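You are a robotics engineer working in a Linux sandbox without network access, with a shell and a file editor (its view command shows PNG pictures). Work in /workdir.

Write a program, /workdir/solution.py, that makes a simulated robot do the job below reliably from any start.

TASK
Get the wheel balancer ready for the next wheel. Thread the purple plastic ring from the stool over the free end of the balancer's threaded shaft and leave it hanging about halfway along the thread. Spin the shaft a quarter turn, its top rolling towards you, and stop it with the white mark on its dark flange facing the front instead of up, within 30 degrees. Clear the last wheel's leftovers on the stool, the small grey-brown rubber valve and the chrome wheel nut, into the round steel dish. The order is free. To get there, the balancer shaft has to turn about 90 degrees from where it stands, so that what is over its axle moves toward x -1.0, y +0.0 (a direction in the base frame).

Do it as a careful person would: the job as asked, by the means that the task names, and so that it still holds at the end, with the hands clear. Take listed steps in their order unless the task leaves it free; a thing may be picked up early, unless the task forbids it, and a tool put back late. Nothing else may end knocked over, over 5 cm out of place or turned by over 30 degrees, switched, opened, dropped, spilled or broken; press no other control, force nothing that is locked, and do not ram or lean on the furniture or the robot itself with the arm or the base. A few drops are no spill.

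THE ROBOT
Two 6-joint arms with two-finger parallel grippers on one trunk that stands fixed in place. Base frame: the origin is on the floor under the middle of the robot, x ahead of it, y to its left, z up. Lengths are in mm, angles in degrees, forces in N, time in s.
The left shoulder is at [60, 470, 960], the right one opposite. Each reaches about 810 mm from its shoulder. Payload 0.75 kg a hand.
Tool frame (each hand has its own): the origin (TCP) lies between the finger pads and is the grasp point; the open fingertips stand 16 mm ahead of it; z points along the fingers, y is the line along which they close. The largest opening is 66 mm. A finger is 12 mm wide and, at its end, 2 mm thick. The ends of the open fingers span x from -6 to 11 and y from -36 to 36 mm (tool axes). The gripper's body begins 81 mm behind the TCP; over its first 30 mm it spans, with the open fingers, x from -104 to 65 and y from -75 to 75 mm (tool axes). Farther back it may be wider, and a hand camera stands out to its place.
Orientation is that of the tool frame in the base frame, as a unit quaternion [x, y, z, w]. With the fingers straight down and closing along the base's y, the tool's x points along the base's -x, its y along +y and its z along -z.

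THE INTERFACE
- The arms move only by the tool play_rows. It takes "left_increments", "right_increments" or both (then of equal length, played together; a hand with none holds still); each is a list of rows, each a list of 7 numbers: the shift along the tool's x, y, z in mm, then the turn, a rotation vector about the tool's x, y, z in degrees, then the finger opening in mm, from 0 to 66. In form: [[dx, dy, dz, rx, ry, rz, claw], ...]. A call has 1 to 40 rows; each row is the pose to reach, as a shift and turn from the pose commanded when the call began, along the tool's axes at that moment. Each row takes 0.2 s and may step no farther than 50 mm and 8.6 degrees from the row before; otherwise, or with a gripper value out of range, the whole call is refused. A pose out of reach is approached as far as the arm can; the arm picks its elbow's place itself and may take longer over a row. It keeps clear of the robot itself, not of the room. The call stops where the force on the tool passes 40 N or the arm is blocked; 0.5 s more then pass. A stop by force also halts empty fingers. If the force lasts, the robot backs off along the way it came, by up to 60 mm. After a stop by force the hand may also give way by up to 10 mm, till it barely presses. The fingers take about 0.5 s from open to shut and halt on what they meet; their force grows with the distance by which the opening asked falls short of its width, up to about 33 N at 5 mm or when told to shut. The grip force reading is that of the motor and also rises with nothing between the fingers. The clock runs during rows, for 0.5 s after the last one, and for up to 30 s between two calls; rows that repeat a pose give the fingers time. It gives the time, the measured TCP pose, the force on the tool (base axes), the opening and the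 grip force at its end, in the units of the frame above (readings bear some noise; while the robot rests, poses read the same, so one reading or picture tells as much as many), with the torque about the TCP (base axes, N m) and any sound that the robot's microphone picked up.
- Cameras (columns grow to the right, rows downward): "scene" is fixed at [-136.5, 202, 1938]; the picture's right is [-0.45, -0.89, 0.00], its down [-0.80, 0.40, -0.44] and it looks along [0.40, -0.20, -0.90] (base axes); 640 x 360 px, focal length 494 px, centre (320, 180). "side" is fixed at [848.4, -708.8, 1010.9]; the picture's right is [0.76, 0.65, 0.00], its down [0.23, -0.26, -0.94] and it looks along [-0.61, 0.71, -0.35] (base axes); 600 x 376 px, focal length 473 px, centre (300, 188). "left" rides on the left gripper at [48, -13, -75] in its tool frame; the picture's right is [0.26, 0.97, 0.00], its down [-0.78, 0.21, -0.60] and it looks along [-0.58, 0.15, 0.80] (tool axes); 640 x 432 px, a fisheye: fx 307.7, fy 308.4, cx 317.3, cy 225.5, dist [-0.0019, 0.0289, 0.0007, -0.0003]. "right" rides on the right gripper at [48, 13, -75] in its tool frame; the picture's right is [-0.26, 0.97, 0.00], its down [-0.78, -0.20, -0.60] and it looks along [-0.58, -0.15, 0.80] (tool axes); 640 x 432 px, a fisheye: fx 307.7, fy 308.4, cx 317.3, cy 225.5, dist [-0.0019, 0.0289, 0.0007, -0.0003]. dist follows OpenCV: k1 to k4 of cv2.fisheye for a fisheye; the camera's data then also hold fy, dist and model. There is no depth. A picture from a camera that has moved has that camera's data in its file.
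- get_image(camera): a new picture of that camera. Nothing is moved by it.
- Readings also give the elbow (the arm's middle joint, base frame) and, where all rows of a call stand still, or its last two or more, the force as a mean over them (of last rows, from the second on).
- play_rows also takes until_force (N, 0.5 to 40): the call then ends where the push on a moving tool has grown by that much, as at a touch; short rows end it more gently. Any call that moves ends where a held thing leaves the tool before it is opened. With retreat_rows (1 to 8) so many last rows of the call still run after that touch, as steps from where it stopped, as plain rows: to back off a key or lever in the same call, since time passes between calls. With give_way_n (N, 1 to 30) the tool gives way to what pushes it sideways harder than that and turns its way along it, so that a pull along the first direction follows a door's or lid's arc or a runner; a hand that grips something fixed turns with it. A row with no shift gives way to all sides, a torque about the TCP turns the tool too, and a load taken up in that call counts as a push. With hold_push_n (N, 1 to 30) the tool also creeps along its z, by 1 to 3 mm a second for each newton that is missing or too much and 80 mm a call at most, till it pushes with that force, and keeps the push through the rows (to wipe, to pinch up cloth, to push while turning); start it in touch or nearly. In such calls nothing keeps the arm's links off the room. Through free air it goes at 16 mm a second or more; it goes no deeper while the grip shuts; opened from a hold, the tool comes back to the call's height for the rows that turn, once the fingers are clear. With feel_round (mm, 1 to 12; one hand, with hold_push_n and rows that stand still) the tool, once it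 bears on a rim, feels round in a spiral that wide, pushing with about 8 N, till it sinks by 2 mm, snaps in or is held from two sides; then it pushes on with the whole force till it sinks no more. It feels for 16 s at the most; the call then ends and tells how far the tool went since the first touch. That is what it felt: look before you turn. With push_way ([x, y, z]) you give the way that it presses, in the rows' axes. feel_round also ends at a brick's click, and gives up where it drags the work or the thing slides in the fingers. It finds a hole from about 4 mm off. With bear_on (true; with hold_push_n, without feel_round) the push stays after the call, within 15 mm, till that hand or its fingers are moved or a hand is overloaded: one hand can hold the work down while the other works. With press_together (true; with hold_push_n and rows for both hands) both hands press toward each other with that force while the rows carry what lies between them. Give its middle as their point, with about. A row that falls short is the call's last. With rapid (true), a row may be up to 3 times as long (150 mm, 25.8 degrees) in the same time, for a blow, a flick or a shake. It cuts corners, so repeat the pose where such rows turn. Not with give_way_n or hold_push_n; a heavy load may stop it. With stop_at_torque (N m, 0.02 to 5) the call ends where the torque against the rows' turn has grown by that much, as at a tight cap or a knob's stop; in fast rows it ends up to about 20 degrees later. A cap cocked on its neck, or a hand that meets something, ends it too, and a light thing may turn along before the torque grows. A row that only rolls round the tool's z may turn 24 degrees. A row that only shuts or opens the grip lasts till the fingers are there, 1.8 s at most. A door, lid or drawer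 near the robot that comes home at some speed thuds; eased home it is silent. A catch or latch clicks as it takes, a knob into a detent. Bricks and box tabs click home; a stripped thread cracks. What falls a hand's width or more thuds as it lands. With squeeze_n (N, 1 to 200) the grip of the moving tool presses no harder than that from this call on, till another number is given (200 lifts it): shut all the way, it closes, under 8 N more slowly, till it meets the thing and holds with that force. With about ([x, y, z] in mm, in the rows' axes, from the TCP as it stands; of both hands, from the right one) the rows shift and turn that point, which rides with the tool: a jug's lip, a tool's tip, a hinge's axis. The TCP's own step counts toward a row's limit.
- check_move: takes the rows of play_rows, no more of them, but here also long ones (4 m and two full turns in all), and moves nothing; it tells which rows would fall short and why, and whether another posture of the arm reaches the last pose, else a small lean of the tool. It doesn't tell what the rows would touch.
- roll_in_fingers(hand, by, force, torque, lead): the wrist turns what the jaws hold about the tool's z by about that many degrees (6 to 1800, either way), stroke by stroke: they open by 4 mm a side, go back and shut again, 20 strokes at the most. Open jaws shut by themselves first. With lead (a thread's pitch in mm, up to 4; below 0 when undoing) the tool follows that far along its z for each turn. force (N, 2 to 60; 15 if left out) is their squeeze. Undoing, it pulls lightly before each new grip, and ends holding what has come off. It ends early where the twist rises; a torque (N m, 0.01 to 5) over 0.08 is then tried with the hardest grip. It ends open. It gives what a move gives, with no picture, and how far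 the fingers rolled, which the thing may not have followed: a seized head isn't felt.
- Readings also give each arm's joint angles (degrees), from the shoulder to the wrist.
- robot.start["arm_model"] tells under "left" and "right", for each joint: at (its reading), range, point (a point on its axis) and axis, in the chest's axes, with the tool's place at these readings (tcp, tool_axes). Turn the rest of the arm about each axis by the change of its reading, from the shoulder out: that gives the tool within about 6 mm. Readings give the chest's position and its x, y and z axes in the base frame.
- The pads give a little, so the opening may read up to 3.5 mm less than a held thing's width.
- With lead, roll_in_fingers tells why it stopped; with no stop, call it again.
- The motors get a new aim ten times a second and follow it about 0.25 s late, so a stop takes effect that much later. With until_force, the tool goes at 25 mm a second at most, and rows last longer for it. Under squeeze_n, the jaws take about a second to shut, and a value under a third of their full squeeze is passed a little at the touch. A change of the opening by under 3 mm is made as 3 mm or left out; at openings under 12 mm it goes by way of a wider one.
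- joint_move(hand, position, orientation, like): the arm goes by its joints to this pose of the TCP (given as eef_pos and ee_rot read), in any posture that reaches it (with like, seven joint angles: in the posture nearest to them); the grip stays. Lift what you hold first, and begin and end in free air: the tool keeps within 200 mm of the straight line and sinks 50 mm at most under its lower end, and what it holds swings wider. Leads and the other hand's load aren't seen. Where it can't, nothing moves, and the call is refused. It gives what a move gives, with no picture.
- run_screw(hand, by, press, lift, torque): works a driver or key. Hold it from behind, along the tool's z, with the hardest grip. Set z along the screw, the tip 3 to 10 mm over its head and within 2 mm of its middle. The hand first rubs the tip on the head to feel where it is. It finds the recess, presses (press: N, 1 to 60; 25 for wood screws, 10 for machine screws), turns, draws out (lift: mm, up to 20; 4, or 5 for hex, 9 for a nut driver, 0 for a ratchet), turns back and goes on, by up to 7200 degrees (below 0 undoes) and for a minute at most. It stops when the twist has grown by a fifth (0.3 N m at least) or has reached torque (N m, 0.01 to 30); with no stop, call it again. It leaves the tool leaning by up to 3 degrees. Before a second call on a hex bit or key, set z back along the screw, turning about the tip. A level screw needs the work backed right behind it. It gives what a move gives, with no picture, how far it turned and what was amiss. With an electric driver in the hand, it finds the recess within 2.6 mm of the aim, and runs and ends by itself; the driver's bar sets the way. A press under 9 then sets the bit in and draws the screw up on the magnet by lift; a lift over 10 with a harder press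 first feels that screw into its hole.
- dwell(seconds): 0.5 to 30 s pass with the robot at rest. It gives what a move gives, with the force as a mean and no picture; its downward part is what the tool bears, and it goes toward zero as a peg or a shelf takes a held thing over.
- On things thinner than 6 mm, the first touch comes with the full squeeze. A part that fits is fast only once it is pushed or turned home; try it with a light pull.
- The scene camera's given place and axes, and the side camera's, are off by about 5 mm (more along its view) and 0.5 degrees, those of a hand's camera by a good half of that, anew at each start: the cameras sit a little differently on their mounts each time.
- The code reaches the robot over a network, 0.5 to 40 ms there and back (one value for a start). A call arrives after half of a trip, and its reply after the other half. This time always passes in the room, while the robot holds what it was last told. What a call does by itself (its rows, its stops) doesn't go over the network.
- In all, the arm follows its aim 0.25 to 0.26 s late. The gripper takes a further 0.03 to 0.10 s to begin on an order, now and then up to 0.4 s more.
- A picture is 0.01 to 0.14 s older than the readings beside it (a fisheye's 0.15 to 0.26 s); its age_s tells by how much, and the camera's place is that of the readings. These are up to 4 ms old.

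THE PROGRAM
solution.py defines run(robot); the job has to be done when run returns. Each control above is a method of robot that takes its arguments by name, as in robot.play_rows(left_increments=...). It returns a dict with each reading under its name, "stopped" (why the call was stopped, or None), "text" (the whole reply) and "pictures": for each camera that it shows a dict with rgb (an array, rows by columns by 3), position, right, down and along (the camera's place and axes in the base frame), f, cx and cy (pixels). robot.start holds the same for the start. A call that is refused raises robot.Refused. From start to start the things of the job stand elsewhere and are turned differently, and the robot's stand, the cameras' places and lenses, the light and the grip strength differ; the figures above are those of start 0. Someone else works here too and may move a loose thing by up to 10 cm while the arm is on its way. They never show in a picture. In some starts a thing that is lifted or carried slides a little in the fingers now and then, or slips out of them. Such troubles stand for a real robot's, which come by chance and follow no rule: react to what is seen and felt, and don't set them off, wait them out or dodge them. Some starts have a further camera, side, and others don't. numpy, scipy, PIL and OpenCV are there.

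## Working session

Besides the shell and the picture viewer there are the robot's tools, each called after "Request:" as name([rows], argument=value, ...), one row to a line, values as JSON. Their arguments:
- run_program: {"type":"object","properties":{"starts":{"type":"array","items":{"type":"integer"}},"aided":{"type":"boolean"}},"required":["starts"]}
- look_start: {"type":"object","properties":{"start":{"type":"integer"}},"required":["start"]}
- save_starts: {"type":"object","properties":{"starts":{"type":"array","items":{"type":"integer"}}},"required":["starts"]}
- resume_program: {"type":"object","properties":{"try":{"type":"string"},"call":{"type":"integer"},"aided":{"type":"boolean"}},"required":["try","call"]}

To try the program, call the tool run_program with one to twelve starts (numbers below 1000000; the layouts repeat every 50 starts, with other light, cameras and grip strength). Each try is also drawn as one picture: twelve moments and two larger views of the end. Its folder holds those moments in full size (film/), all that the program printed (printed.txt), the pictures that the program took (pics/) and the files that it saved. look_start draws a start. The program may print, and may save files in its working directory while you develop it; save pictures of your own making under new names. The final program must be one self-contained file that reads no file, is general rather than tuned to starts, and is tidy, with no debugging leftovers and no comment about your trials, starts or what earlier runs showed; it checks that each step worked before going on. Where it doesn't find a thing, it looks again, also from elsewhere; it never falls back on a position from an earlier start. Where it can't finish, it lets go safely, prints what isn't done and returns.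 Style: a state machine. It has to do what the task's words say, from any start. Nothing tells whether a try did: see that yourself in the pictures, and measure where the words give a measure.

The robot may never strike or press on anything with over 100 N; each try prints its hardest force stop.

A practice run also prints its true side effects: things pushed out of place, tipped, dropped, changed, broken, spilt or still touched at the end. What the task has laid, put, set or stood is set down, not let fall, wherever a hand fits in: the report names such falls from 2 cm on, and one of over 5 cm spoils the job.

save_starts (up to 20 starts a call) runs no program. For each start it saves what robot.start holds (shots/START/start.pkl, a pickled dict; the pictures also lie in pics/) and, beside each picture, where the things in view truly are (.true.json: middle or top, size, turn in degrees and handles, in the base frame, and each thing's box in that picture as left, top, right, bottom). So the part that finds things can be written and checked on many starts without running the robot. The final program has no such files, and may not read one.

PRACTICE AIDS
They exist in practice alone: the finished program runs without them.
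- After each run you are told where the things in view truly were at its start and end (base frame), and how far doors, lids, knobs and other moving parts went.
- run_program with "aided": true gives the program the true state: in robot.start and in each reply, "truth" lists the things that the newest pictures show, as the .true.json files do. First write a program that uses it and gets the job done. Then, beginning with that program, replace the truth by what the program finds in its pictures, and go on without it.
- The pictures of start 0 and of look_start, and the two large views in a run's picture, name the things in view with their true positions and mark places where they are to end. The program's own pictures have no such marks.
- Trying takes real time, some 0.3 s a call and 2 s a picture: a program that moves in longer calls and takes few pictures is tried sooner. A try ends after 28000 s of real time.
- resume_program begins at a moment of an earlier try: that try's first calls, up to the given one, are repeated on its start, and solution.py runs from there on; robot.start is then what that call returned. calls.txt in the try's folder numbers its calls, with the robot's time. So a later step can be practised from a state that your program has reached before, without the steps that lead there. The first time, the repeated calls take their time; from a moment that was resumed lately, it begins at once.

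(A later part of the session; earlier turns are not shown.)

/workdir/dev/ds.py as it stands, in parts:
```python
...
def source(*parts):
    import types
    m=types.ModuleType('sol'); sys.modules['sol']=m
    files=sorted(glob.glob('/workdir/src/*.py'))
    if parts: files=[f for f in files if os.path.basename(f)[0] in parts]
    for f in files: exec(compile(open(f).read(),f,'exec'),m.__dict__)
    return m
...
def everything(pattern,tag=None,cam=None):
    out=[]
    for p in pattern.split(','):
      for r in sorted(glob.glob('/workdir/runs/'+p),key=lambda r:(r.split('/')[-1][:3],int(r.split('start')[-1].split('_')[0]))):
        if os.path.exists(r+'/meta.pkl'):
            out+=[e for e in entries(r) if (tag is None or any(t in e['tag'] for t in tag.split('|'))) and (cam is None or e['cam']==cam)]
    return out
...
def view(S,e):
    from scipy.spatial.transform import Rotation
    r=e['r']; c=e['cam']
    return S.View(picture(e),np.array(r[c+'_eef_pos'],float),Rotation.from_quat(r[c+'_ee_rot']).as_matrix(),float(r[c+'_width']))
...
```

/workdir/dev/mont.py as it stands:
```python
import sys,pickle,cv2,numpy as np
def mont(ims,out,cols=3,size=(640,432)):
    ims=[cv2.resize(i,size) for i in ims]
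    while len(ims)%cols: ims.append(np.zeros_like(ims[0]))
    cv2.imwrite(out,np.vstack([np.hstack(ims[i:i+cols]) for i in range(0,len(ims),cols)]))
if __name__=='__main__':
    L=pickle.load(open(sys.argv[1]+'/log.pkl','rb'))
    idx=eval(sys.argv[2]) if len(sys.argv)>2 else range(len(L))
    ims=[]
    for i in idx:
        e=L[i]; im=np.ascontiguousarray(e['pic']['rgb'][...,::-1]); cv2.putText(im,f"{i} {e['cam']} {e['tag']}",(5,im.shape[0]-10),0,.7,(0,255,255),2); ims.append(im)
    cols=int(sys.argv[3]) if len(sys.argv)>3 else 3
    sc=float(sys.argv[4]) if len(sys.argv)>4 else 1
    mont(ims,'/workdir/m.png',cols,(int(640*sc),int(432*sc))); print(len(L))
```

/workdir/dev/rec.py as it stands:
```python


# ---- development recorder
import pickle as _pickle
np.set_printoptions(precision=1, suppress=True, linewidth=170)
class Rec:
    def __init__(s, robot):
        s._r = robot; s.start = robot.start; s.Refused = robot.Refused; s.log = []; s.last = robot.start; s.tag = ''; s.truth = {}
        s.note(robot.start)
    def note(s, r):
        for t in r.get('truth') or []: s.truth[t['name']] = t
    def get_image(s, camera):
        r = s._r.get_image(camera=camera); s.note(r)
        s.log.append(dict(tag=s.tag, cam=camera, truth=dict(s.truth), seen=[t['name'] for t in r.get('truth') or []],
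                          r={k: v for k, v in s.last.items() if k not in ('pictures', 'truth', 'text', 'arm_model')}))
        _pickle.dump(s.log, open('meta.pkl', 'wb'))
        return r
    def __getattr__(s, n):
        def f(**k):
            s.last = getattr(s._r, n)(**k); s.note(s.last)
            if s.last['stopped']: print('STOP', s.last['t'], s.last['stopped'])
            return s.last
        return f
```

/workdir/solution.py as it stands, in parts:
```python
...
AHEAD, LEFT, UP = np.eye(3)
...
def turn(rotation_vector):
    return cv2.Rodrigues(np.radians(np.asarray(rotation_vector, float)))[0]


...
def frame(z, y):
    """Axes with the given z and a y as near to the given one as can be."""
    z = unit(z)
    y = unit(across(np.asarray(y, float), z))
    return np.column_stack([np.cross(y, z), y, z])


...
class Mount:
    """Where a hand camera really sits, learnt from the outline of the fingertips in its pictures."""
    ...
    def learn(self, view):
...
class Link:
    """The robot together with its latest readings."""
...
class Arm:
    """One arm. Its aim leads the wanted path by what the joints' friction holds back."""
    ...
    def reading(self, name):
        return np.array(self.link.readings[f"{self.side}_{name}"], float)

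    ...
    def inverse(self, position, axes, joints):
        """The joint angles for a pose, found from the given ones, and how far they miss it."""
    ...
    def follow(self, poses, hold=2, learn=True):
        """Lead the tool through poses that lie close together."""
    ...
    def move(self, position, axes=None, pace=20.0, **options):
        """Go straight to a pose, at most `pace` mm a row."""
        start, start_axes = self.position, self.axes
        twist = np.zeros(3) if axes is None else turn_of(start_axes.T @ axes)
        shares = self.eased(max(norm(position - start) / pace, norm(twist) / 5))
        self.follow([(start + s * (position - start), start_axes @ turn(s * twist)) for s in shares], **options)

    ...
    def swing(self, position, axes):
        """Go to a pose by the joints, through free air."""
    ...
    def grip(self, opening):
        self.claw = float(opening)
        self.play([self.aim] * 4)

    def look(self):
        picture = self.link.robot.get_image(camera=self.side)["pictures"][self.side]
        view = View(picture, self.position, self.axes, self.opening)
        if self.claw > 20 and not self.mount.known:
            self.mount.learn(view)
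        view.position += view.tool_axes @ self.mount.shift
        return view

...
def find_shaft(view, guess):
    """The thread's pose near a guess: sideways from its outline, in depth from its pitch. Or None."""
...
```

Request:
run_program(starts=[0,1,2], aided=true)

```text
start 0: the program crashed; ended at 10 s after 12 calls; force stops 0; side effects: none; picture: runs/010_start0/film.png
truly, at the start (base frame, mm): purple hub ring middle [322.0, -241.0, 640.0], turned 135.0 degrees; balancer shaft thread top [420.0, 90.0, 718.0], turned 0.0 degrees; balancer shaft middle [420.0, 234.0, 700.0], turned to 0.0 degrees (shut 0.0, open 360.0); perished snap-in valve middle [495.0, -376.0, 644.0], turned -169.0 degrees; top dish top [472.0, -252.0, 649.0], turned -7.0 degrees; chrome wheel nut middle [447.0, -377.0, 650.0], turned -44.0 degrees; steel parts dish middle [472.0, -252.0, 660.0], turned -7.0 degrees; balancer hood middle [716.0, 201.0, 844.0], turned to 72.0 degrees (shut 0.0, open 72.0)
truly, at the end (base frame, mm): purple hub ring middle [322.0, -241.0, 640.0], turned 135.0 degrees; balancer shaft thread top [420.0, 90.0, 718.0], turned 0.0 degrees; balancer shaft middle [420.0, 234.0, 700.0], turned to 0.0 degrees (shut 0.0, open 360.0); perished snap-in valve middle [495.0, -376.0, 644.0], turned -169.0 degrees; top dish top [472.0, -252.0, 649.0], turned -7.0 degrees; chrome wheel nut middle [447.0, -377.0, 650.0], turned -44.0 degrees; balancer hood middle [716.0, 201.0, 844.0], turned to 72.0 degrees (shut 0.0, open 72.0); steel parts dish middle [472.0, -252.0, 660.0], turned -7.0 degrees; workshop stool middle [400.0, -300.0, 318.0], turned -90.0 degrees
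truly, parts that move: balancer shaft turns from 0 (shut) to 360 (open) degrees: 0 at the start, 0 to 0 on the way, 0 at the end; balancer hood turns from 0 (shut) to 72 (open) degrees: 72 at the start, 72 to 72 on the way, 72 at the end; distance gauge arm slides from 0 (shut) to 190 (open) mm: -0 at the start, -0 to -0 on the way, -0 at the end
t: 0.0
left_eef_pos: [350.4, 46.1, 968.3]
left_ee_rot: [-0.003, 1.0, 0.005, -0.004]
left_wrist_force
search 2.0 [ -0.5   0.5 -13.6] [1.8 1.6 0.3] [ 61.   5. 110. -20.  60.  70.] [  8.1 -13.1   0.1]
t: 2.0
left_eef_pos: [295.5, 163.5, 942.4]
left_ee_rot: [0.0, 0.987, 0.016, 0.16]
left_wrist_force: [8.1, -13.1, 0.1]
left_torque: [0.34, 0.25, 0.12]
left_width: 65.9
left_finger_force: 0.1
left_joint angles: [61.1, 4.5, 0.0, 109.5, -19.7, 59.9, 70.1]
left_elbow: [99.8, 397.0, 1254.1]
right_eef_pos: [380.7, -388.0, 984.3]
right_ee_rot: [-0.001, 1.0, -0.002, -0.005]
right_wrist_force: [-4.4, -1.2, -2.7]
right_torque: [0.04, -0.44, 0.01]
right_width: 65.9
right_finger_force: 0.1
right_joint angles: [14.4, -2.9, 0.0, 108.1, -0.1, 75.5, 14.2]
right_elbow: [103.0, -459.1, 1263.0]
chest position: [0.1, -0.1, 960.0]
chest axes: [[1.0, 0.0, 0.0], [0.0, 1.0, 0.0], [0.0, 0.0, 1.0]]
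spot [ 2.7 -5.6  0.6]
find (array([-7.4,  0. , 12.4]), 0.21142832934856415)
gauge 3.7 [-0.6 -0.4  0.4] [ 0.1 -0.   0.3] [ 60.  11. 128. -49.  33. 100.] [ 0.1 -2.4  6.6]
gauge (array([-17.7,  -0.5,   4.3]), 0.2011554092168808, -2.146471413273815) true 0.0
pre110 6.5 [-3.1  2.6 -6.1] [0.6 0.1 0.2] [ 46.  45.  69.   3.  70. -45.] [-14.4  14.    1.6]
pre [ 4.9  2.4 10.1] [ 5.  -0.5 10.2] [-0.9 57.  -1.1] 0.15729504823684692 [ 5.6  4.2 -8. ] 0.33905910229682923
pre 8.6 [ -3.1   3.1 -11.1] [0.8 0.8 0.5] [ 44.  53.  64.   4.  68. -47.] [-14.   13.8   5.7]
pre [ 3.9  8.4 10.2] [ 4.4 -0.5 10.4] [-3.  56.9 -1.1] 0.1321646273136139 [ 5.6  4.2 -8. ] 0.33905910229682923
pre 9.9 [-4.4  2.3 -7.9] [ 0.9  0.8 -0. ] [ 45.  55.  65.   4.  65. -47.] [ 1.4 -0.6  5.3]
Traceback (most recent call last):
  File "solution.py", line 826, in run
    s=find_shaft(v,c); c=s.middle+s.axis*(c[1]-s.middle[1])/s.axis[1]; print('pre',s.middle-m,c-m,s.axis*57,s.score,La.mount.shift,La.mount.evidence.max())
                         ^^^^^^^^
AttributeError: 'NoneType' object has no attribute 'middle'

start 1: the program ran to its end; ended at 43 s after 34 calls; force stops 0; side effects: none; picture: runs/010_start1/film.png
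truly, at the start (base frame, mm): purple hub ring middle [332.0, -222.0, 640.0], turned -27.0 degrees; balancer shaft thread top [420.0, 90.0, 718.0], turned 0.0 degrees; balancer shaft middle [420.0, 234.0, 700.0], turned to 0.0 degrees (shut 0.0, open 360.0); perished snap-in valve middle [276.0, -334.0, 644.0], turned -11.0 degrees; top dish top [466.0, -274.0, 649.0], turned -163.0 degrees; chrome wheel nut middle [322.0, -320.0, 650.0], turned -129.0 degrees; steel parts dish middle [466.0, -274.0, 660.0], turned -163.0 degrees; workshop stool middle [400.0, -300.0, 318.0], turned -90.0 degrees
truly, at the end (base frame, mm): purple hub ring middle [332.0, -222.0, 640.0], turned -27.0 degrees; balancer shaft thread top [420.0, 90.0, 718.0], turned 0.0 degrees; balancer shaft middle [420.0, 234.0, 700.0], turned to 47.2 degrees (shut 0.0, open 360.0); perished snap-in valve middle [276.0, -334.0, 644.0], turned -11.0 degrees; top dish top [466.0, -274.0, 649.0], turned -163.0 degrees; chrome wheel nut middle [322.0, -320.0, 650.0], turned -129.0 degrees; distance gauge arm middle [457.0, 542.0, 802.0], slid to -0.0 (shut 0.0, open 190.0); steel parts dish middle [466.0, -274.0, 660.0], turned -163.0 degrees; balancer hood middle [716.0, 201.0, 844.0], turned to 72.0 degrees (shut 0.0, open 72.0); clip-on wheel weight middle [555.0, 537.0, 939.0], turned -87.0 degrees; clip-on wheel weight middle [579.0, 538.0, 939.0], turned -87.0 degrees
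truly, parts that move: balancer shaft turns from 0 (shut) to 360 (open) degrees: 0 at the start, 0 to 47.2 on the way, 47.2 at the end; distance gauge arm slides from 0 (shut) to 190 (open) mm: -0 at the start, -0 to -0 on the way, -0 at the end; balancer hood turns from 0 (shut) to 72 (open) degrees: 72 at the start, 72 to 72 on the way, 72 at the end
002, 0.986, 0.014, 0.163]
left_wrist_force: [6.8, -13.4, 0.5]
left_torque: [0.28, 0.17, 0.13]
left_width: 66.0
left_finger_force: 0.1
left_joint angles: [61.5, 4.3, 0.0, 109.6, -20.0, 59.9, 70.4]
left_elbow: [98.9, 397.9, 1254.9]
right_eef_pos: [398.8, -373.3, 939.5]
right_ee_rot: [0.0, 1.0, 0.0, -0.005]
right_wrist_force: [-1.3, -0.7, -1.2]
right_torque: [0.01, -0.22, 0.0]
right_width: 66.0
right_finger_force: 0.2
right_joint angles: [15.9, 3.6, 0.0, 109.3, 0.2, 67.8, 15.7]
right_elbow: [135.0, -449.0, 1256.0]
chest position: [-0.0, -0.0, 960.0]
chest axes: [[1.0, 0.0, 0.0], [0.0, 1.0, 0.0], [0.0, 0.0, 1.0]]
spot [17.9 -1.4  0.7]
find (array([ 8.3,  2.9, 11.1]), 0.22283805906772614)
gauge 3.3 [-0.8 -0.4  0.2] [ 0.3 -0.   0.3] [ 60.  11. 128. -49.  33. 100.] [-0.4 -3.4  5.9]
gauge (array([-10.2,  -7.4,   3.4]), 0.21197189390659332, -0.23661209617107204) true 0.0
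pre110 6.1 [-3.6  2.8 -7.3] [0.9 0.4 0.2] [ 46.  48.  65.   3.  72. -45.] [-16.1  16.2   1.2]
pre [6.7 6.6 2.1] [ 6.7 -7.4  1.8] [ 0.  57.   1.2] 0.14678999781608582 [-2.1  4.9 -3. ] 0.3218128853225708
pre 8.1 [ -2.4   2.8 -12.5] [0.8 0.7 0.1] [ 45.  55.  61.   4.  68. -47.] [-17.1  15.9   4.3]
pre [3.8 2.6 2.2] [ 3.6 -7.4  1.9] [ 1.  57.   1.5] 0.1150972917675972 [-2.1  4.9 -3. ] 0.3218128853225708
pre 9.4 [-4.6  2.1 -8.6] [ 0.8  0.5 -0.2] [ 46.  57.  63.   4.  64. -46.] [ 5.  -5.1  4.5]
pre [ 7.4 27.8  3.5] [ 5.9 -7.4  2.7] [ 2.4 56.9  1.4] 0.08210389316082001 [-2.1  4.9 -3. ] 0.3218128853225708
pre 10.9 [-3.5  2.2 -5. ] [ 0.9  0.8 -0. ] [ 45.  61.  61.   4.  63. -47.] [-14.   13.7   7.3]
grip 33.3 20.2 [-6.3  1.9  7.4] 0.0
rolled 16.8 [-2.8 -2.9 -1.7] [ 0.4  0.3 -0.7] [ 59.  53.  91. -71.  35.  29.] [ 3.6 -5.7  1. ]
now 0.4 31.6
open 0.4 [-9.2 -1.4 -7.2]
back 22.5 [-1.4  3.3 -1.5] [0.4 0.3 0.2] [ 45.  60.  62.   4.  62. -47.] [-16.7  16.2   5.2]
grip 34.7 33.2 [-18.3  13.9   7. ] 0.4
rolled 28.8 [-9.5 -8.8  1.2] [-0.7  0.6 -1.5] [ 60.  52.  92. -71.  34.  30.] [ -1.1 -11.2   2.7]
now 47.2 34.7
open 47.2 [-15.6  -6.4  -0.3]
gauge 34.7 [ -1.9   1.9 -11.1] [ 2.   0.8 -0.4] [ 60.  13. 128. -50.  33.  99.] [  4.8 -11.7  -5.6]
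gauge (array([-10.3,  -4.1,   7.2]), 0.21591512858867645, 48.14649060376507) true 47.2
overview 35.9 [  0.6  -1.9 -13.4] [-1.4  1.6 -0.4] [ 27.  -5. 108.   9.  83.  24.] [ 1.2 -0.2 -8.3]
observer 39.3 [-4.1 -1.2 -3.3] [-0.5  0.3 -0.1] [ 23.  43. 120. -72. -52.  18.] [-7.2 -1.1  8.2]
overview 42.7 [ 2.4  1.7 -9.6] [-0.9  1.2  0.4] [ 27.  -5. 107.   9.  83.  23.] [12.2  7.9  0.1]

start 2: the program ran to its end; ended at 42 s after 34 calls; force stops 0; side effects: none; picture: runs/010_start2/film.png
truly, at the start (base frame, mm): purple hub ring middle [299.0, -239.0, 640.0], turned -82.0 degrees; balancer shaft thread top [370.0, 90.0, 718.0], turned 0.0 degrees; balancer shaft middle [370.0, 234.0, 700.0], turned to 0.0 degrees (shut 0.0, open 360.0); perished snap-in valve middle [257.0, -333.0, 644.0], turned -116.0 degrees; top dish top [415.0, -231.0, 649.0], turned -92.0 degrees; chrome wheel nut middle [418.0, -325.0, 650.0], turned 94.0 degrees; steel parts dish middle [415.0, -231.0, 660.0], turned -92.0 degrees; balancer hood middle [666.0, 201.0, 844.0], turned to 72.0 degrees (shut 0.0, open 72.0)
truly, at the end (base frame, mm): purple hub ring middle [299.0, -239.0, 640.0], turned -82.0 degrees; balancer shaft thread top [370.0, 90.0, 718.0], turned 0.0 degrees; balancer shaft middle [370.0, 234.0, 700.0], turned to 3.6 degrees (shut 0.0, open 360.0); perished snap-in valve middle [257.0, -333.0, 644.0], turned -116.0 degrees; top dish top [415.0, -231.0, 649.0], turned -92.0 degrees; chrome wheel nut middle [418.0, -325.0, 650.0], turned 94.0 degrees; distance gauge arm middle [408.0, 542.0, 802.0], slid to -0.0 (shut 0.0, open 190.0); steel parts dish middle [415.0, -231.0, 660.0], turned -92.0 degrees; balancer hood middle [666.0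, 201.0, 844.0], turned to 72.0 degrees (shut 0.0, open 72.0)
truly, parts that move: balancer shaft turns from 0 (shut) to 360 (open) degrees: 0 at the start, 0 to 3.6 on the way, 3.6 at the end; balancer hood turns from 0 (shut) to 72 (open) degrees: 72 at the start, 72 to 72 on the way, 72 at the end; distance gauge arm slides from 0 (shut) to 190 (open) mm: -0 at the start, -0 to -0 on the way, -0 at the end
, 161.5, 944.4]
left_ee_rot: [0.001, 0.986, 0.012, 0.164]
left_wrist_force: [7.7, -15.1, 1.1]
left_torque: [0.23, 0.2, 0.12]
left_width: 65.9
left_finger_force: 0.1
left_joint angles: [61.5, 4.3, 0.0, 109.5, -20.0, 59.7, 70.4]
left_elbow: [98.9, 397.9, 1254.8]
right_eef_pos: [422.2, -405.0, 1001.2]
right_ee_rot: [-0.001, 1.0, -0.002, -0.007]
right_wrist_force: [-0.4, -0.1, -0.3]
right_torque: [-0.07, -0.05, 0.01]
right_width: 65.9
right_finger_force: 0.0
right_joint angles: [10.2, 3.2, 0.0, 97.5, 0.0, 80.2, 10.1]
right_elbow: [135.1, -456.9, 1256.0]
chest position: [-0.1, 0.0, 960.1]
chest axes: [[1.0, 0.0, 0.0], [0.0, 1.0, 0.0], [0.0, 0.0, 1.0]]
spot [ 8.4 11.1 -0.3]
find (array([ 6.2, 13.4,  1.7]), 0.24135161936283112)
gauge 3.4 [1.  0.3 0.4] [0.2 0.1 0.6] [ 69.   9. 132. -50.  36. 108.] [ 2.2 -3.2  6.6]
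gauge (array([0.9, 5.9, 0.5]), 0.2008557766675949, -4.692950502744139) true 0.0
pre110 6.3 [-4.3  3.4 -6.9] [0.8 0.3 0. ] [ 48.  41.  79.   4.  65. -44.] [-14.3  14.8   2.7]
pre [ 2.9  9.7 -0.2] [ 3.   5.9 -0.3] [-1.  57.   1.8] 0.1494564563035965 [ 4.2  2.1 -7. ] 0.37966477284431455
pre 8.4 [-2.8  5.9 -9.4] [1.1 0.7 0.1] [ 48.  46.  80.   4.  59. -44.] [-3.1  1.1  3.8]
pre [ 3.5 18.6  2. ] [3.3 5.9 1.4] [ 1.  56.9  2.5] 0.1180465966463089 [ 4.2  2.1 -7. ] 0.37966477284431455
pre 9.7 [-1.7  2.4 -5. ] [ 0.5  0.4 -0.2] [ 48.  49.  79.   4.  56. -45.] [-6.1  8.3  4.8]
pre [ 3.4 36.1  2.2] [2.9 5.9 0.9] [ 1.  56.9  2.3] 0.09444057196378708 [ 4.2  2.1 -7. ] 0.37966477284431455
pre 11.1 [-0.6  1.6 -2.5] [ 0.5  0.  -0.2] [ 49.  52.  79.   4.  52. -44.] [-9.4 13.5  6.9]
grip 33.5 16.6 [-6.6  8.1  6.6] 0.0
rolled 16.8 [3.3 0.2 1.1] [-0.6 -0.1  0.5] [ 64.  49. 101. -77.  36.  42.] [ 8.3 -6.   1.7]
now 0.7 32.2
open 0.7 [-0.   1.7 -2.9]
back 22.1 [-2.6  2.8 -2.7] [ 0.6  0.3 -0. ] [ 49.  52.  80.   4.  52. -44.] [-13.5  15.4   5.9]
grip 33.5 16.5 [-14.2  14.5   5.2] 0.7
rolled 27.7 [ 2.5 -0.7  1.5] [-0.6  0.1  0.4] [ 64.  49. 101. -77.  36.  42.] [10.6 -9.9 -0.1]
now 3.6 32.8
open 3.6 [-0.7  2.8 -2.3]
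gauge 34.3 [-1.   1.8 -9.9] [ 1.8  0.4 -0.6] [ 69.  10. 132. -51.  36. 108.] [  4.7 -13.4  -6.2]
gauge (array([2.6, 7.3, 4.4]), 0.20635664463043213, -1.5098516409062341) true 3.6
overview 35.6 [ 4.6  0.  -5.8] [-0.9  0.7 -0.2] [ 32. -13. 115.   9.  82.  28.] [12.   6.4  1.9]
observer 39.1 [ 1.3  0.3 -1.8] [-0.5 -0.4 -0.2] [ 27.  41. 129. -63. -54.   9.] [5.1 5.4 3.7]
overview 42.5 [ -1.4  -1.3 -11.2] [-1.2  1.6  0.1] [ 32. -13. 116.   9.  82.  28.] [ -1.    0.8 -10.3]
```

```bash
cd /workdir && cat dev/t_mount.py && python3 dev/t_mount.py 2>&1 | tail -40; python3 dev/ds.py '010_start[12]' 'search|gauge|pre110|pre30|observer' 4 0.62
```

```text
from ds import *
import time
S=source()
E=everything('008*,009*')
for run in dict.fromkeys(e['run'] for e in E):
    o=''
    for cam in('right','left'):
        M=S.Mount()
        for i,e in enumerate([e for e in E if e['run']==run and e['cam']==cam]):
            t=time.time(); M.learn(view(S,e))
            if i in(0,1,3,6): o+=f"{M.shift}{M.evidence.max():.1f} "
        o+='| '
    print(run[9:],o.replace('[ ','[').replace('  ',' '))
print(time.time()-t)
0 [1.4 2.8 -1. ]0.5 [1.4 2.8 0. ]1.1 [0.7 2.8 1. ]2.4 [1.4 2.8 0. ]4.1 | [0. 1.4 5. ]0.4 [4.2 3.5 -5. ]0.6 [-0.7 1.4 7. ]1.2 | 
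1 [0. 1.4 2. ]0.5 [0. 1.4 1. ]1.0 [0. 1.4 1. ]1.6 [0. 0.7 1. ]3.1 | [-4.2 3.5 4. ]0.4 [-3.5 3.5 3. ]0.6 [-4.2 2.8 4. ]1.0 | 
2 [-2.8 2.1 2. ]0.5 [-2.8 2.1 2. ]1.0 [-2.8 2.1 2. ]1.8 [-2.8 2.1 2. ]3.1 | [1.4 0.7 -2. ]0.5 [0.7 0.7 0. ]0.6 [1.4 0.7 -2. ]1.3 | 
3 [-0.7 2.1 2. ]0.5 [-0.7 2.1 2. ]1.0 [0. 2.1 0. ]1.9 [0. 2.1 0. ]3.3 | [5.6 2.1 -2. ]0.4 [1.4 0. 6. ]0.6 [6.3 2.1 -3. ]1.2 | 
4 [0. 1.4 1. ]0.5 [0. 2.1 1. ]0.9 [0. 1.4 1. ]1.9 [-0.7 1.4 3. ]3.4 | [-3.5 1.4 1. ]0.5 [-1.4 2.8 -4. ]0.6 [-3.5 1.4 2. ]1.3 | 
5 [-0.7 -0.7 4. ]0.5 [-0.7 -0.7 4. ]1.0 [-0.7 -0.7 4. ]2.2 [-1.4 -0.7 5. ]3.8 | [0.7 -5.6 5. ]0.4 [0. -6.3 6. ]0.5 [0. -5.6 7. ]1.1 | 
6 [-2.8 1.4 0. ]0.5 [-2.8 1.4 0. ]1.1 [-2.8 1.4 0. ]2.0 [-2.8 1.4 0. ]3.4 | [0.7 2.8 2. ]0.5 [2.1 3.5 -1. ]0.5 [0. 2.8 4. ]1.3 | 
7 [0.7 -0.7 0. ]0.5 [0.7 -0.7 0. ]1.0 [0.7 -0.7 0. ]2.2 [0. -0.7 1. ]3.6 | [0. 2.1 3. ]0.5 [0. 2.1 3. ]0.6 [0. 2.1 3. ]1.4 | 
8 [4.2 2.1 -2. ]0.5 [4.2 2.1 -2. ]1.1 [4.2 2.1 -1. ]2.3 [4.2 2.1 -1. ]3.5 | [0. -3.5 0. ]0.5 [-0.7 -3.5 1. ]0.6 [-0.7 -3.5 1. ]1.2 | 
9 [0.7 0. -3. ]0.5 [1.4 0. -3. ]0.9 [1.4 0. -3. ]2.0 [1.4 0. -3. ]3.4 | [3.5 2.1 2. ]0.4 [2.8 1.4 2. ]0.5 [3.5 1.4 1. ]1.2 | 
10 [1.4 1.4 1. ]0.5 [1.4 1.4 0. ]1.0 [1.4 1.4 0. ]2.1 [1.4 1.4 0. ]3.4 | [2.1 0.7 5. ]0.4 [4.9 2.1 -1. ]0.5 [2.8 0.7 4. ]1.3 | 
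11 [0. 0. -3.]0.5 [0. 0. -3.]1.0 [0. 0. -3.]2.1 [0. 0. -3.]3.5 | [-0.7 2.8 -1. ]0.4 [-0.7 2.8 -1. ]0.4 [-0.7 2.8 0. ]1.2 | 
12 [2.1 2.8 0. ]0.5 [2.1 2.8 -1. ]0.9 [2.1 2.8 0. ]1.9 [2.1 2.8 0. ]3.2 | [2.1 -1.4 4. ]0.4 [4.2 -0.7 0. ]0.5 [2.8 -1.4 3. ]1.2 | 
13 [0.7 2.1 -3. ]0.5 [0.  2.1 -1. ]0.9 [0.  2.1 -1. ]2.0 [0.  2.1 -1. ]3.5 | [-2.8 -3.5 0. ]0.5 [-2.1 -3.5 -1. ]0.6 [-2.8 -3.5 1. ]1.1 | 
0.060144901275634766
12
```

View /workdir/m.png

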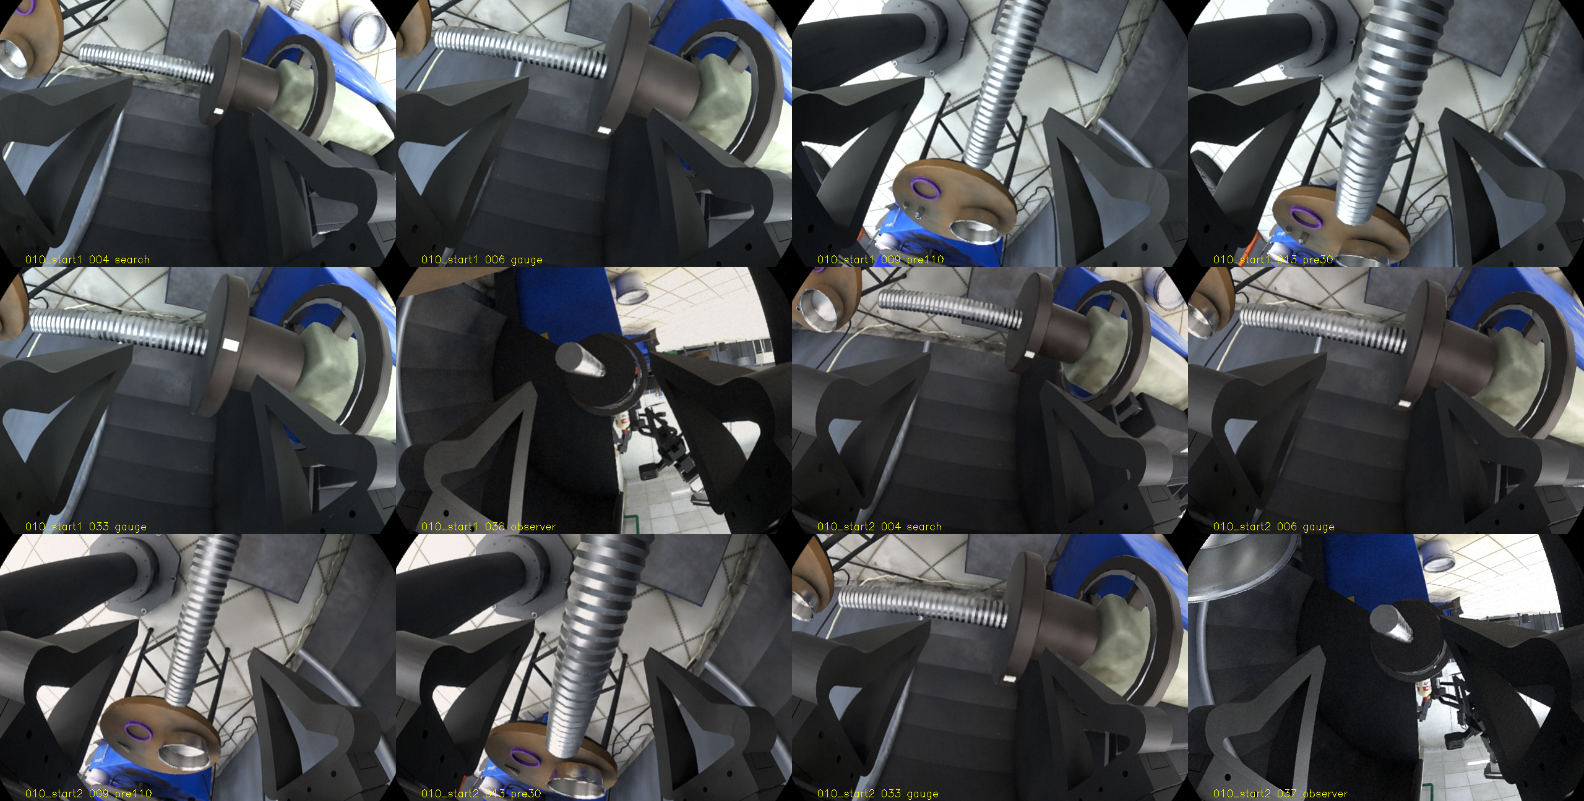

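```bash
cd /workdir && cat > dev/t_mount2.py <<'E'
from ds import *
S=source()
E=everything(sys.argv[1],None,'left')
for run in dict.fromkeys(e['run'] for e in E):
    o=''
    for e in [e for e in E if e['run']==run]:
        v=view(S,e)
        if v.opening<45: continue
        M=S.Mount(); M.learn(v); o+=f"{e['tag'][:6]}{M.shift}{M.evidence.max():.2f} "
    print(run[9:],o.replace('[ ','[').replace('  ',' '))
E
python3 dev/t_mount2.py '010*'
cat > dev/x2.py <<'E'
def run(robot):
    robot=Rec(robot); link=Link(robot); Ra=Arm(link,'right'); La=Arm(link,'left'); T=robot.truth
    La.look(); Ra.look()
    X,P,_=T['balancer shaft']['pivot'] if 'balancer shaft' in T else (0,0,0); m=np.array([X,P-170,700.])
    def G(th): return turn(-th*LEFT)@frame(-UP,AHEAD)
    def now(): robot.tag='x'; La.look(); return T['balancer shaft']['now']
    A=G(-5); La.swing(m-110*A[:,2],A); c=m
    for off in(60,30,0):
        robot.tag='pre'; v=La.look(); La.mount=Mount(); La.mount.learn(v); v=La.look()
        s=find_shaft(v,c)
        if s: c=s.middle+s.axis*(c[1]-s.middle[1])/s.axis[1]
        La.move(c-off*A[:,2],A)
    print('c',c-m,La.position-c,end=' ')
    La.grip(0); c2=La.position; t0=La.reading('torque')[1]; print('grip',La.opening,La.reading('finger_force'),end=' ')
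    La.follow([(c2,G(th)) for th in np.linspace(-5,40,16)]); t1=La.reading('torque')[1]; f=La.reading('wrist_force'); n=now()
    La.grip(66); print('now',n,now(),'torque',t0,t1,La.reading('torque')[1],'F',f)
    La.move(c-100*G(40)[:,2])
E
python3 - <<'E'
p='/workdir/dev/rec.py'; s=open(p).read()
s+='''
_play=Arm.play; _moves=[]
def _logged(s,aims):
    j0=s.joints; _play(s,aims)
    _moves.append(dict(side=s.side,j0=j0,aims=[s.inverse(*a,s.joints)[0] for a in aims[-7:]],j=s.joints,claw=s.claw,F=s.reading('wrist_force')))
    _pickle.dump(_moves,open('moves.pkl','wb'))
Arm.play=_logged
'''
open(p,'w').write(s)
E
cat src/[a-e]*.py dev/rec.py dev/x2.py > solution.py; python3 -c "import solution"
```

```text
0 [5.6 4.2 -8. ]0.34 search[2.8 2.1 -1. ]0.20 gauge[3.5 2.8 -4. ]0.20 pre110[0. 1.4 6. ]0.63 pre60[0. 1.4 5. ]0.65 pre30[0. 1.4 6. ]0.65 
1 [-2.1 4.9 -3. ]0.32 search[-2.1 4.9 -3. ]0.26 gauge[-2.1 4.2 -2. ]0.20 pre110[-4.9 2.8 4. ]0.65 pre60[-4.9 3.5 5. ]0.66 pre30[-4.9 2.8 4. ]0.67 pre0[-4.9 2.8 3. ]0.67 pre0[-4.9 3.5 4. ]0.66 pre0[-4.2 2.8 3. ]0.65 gauge[-2.8 3.5 4. ]0.22 
2 [4.2 2.1 -7. ]0.38 search[-1.4 -0.7 5. ]0.18 gauge[3.5 1.4 -5. ]0.20 pre110[1.4 1.4 -1. ]0.69 pre60[1.4 1.4 -1. ]0.71 pre30[1.4 0.7 -2. ]0.72 pre0[1.4 0.7 -1. ]0.70 pre0[2.1 0.7 -2. ]0.67 pre0[2.1 0.7 -2. ]0.67 gauge[0. 0. 2.]0.23 
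```

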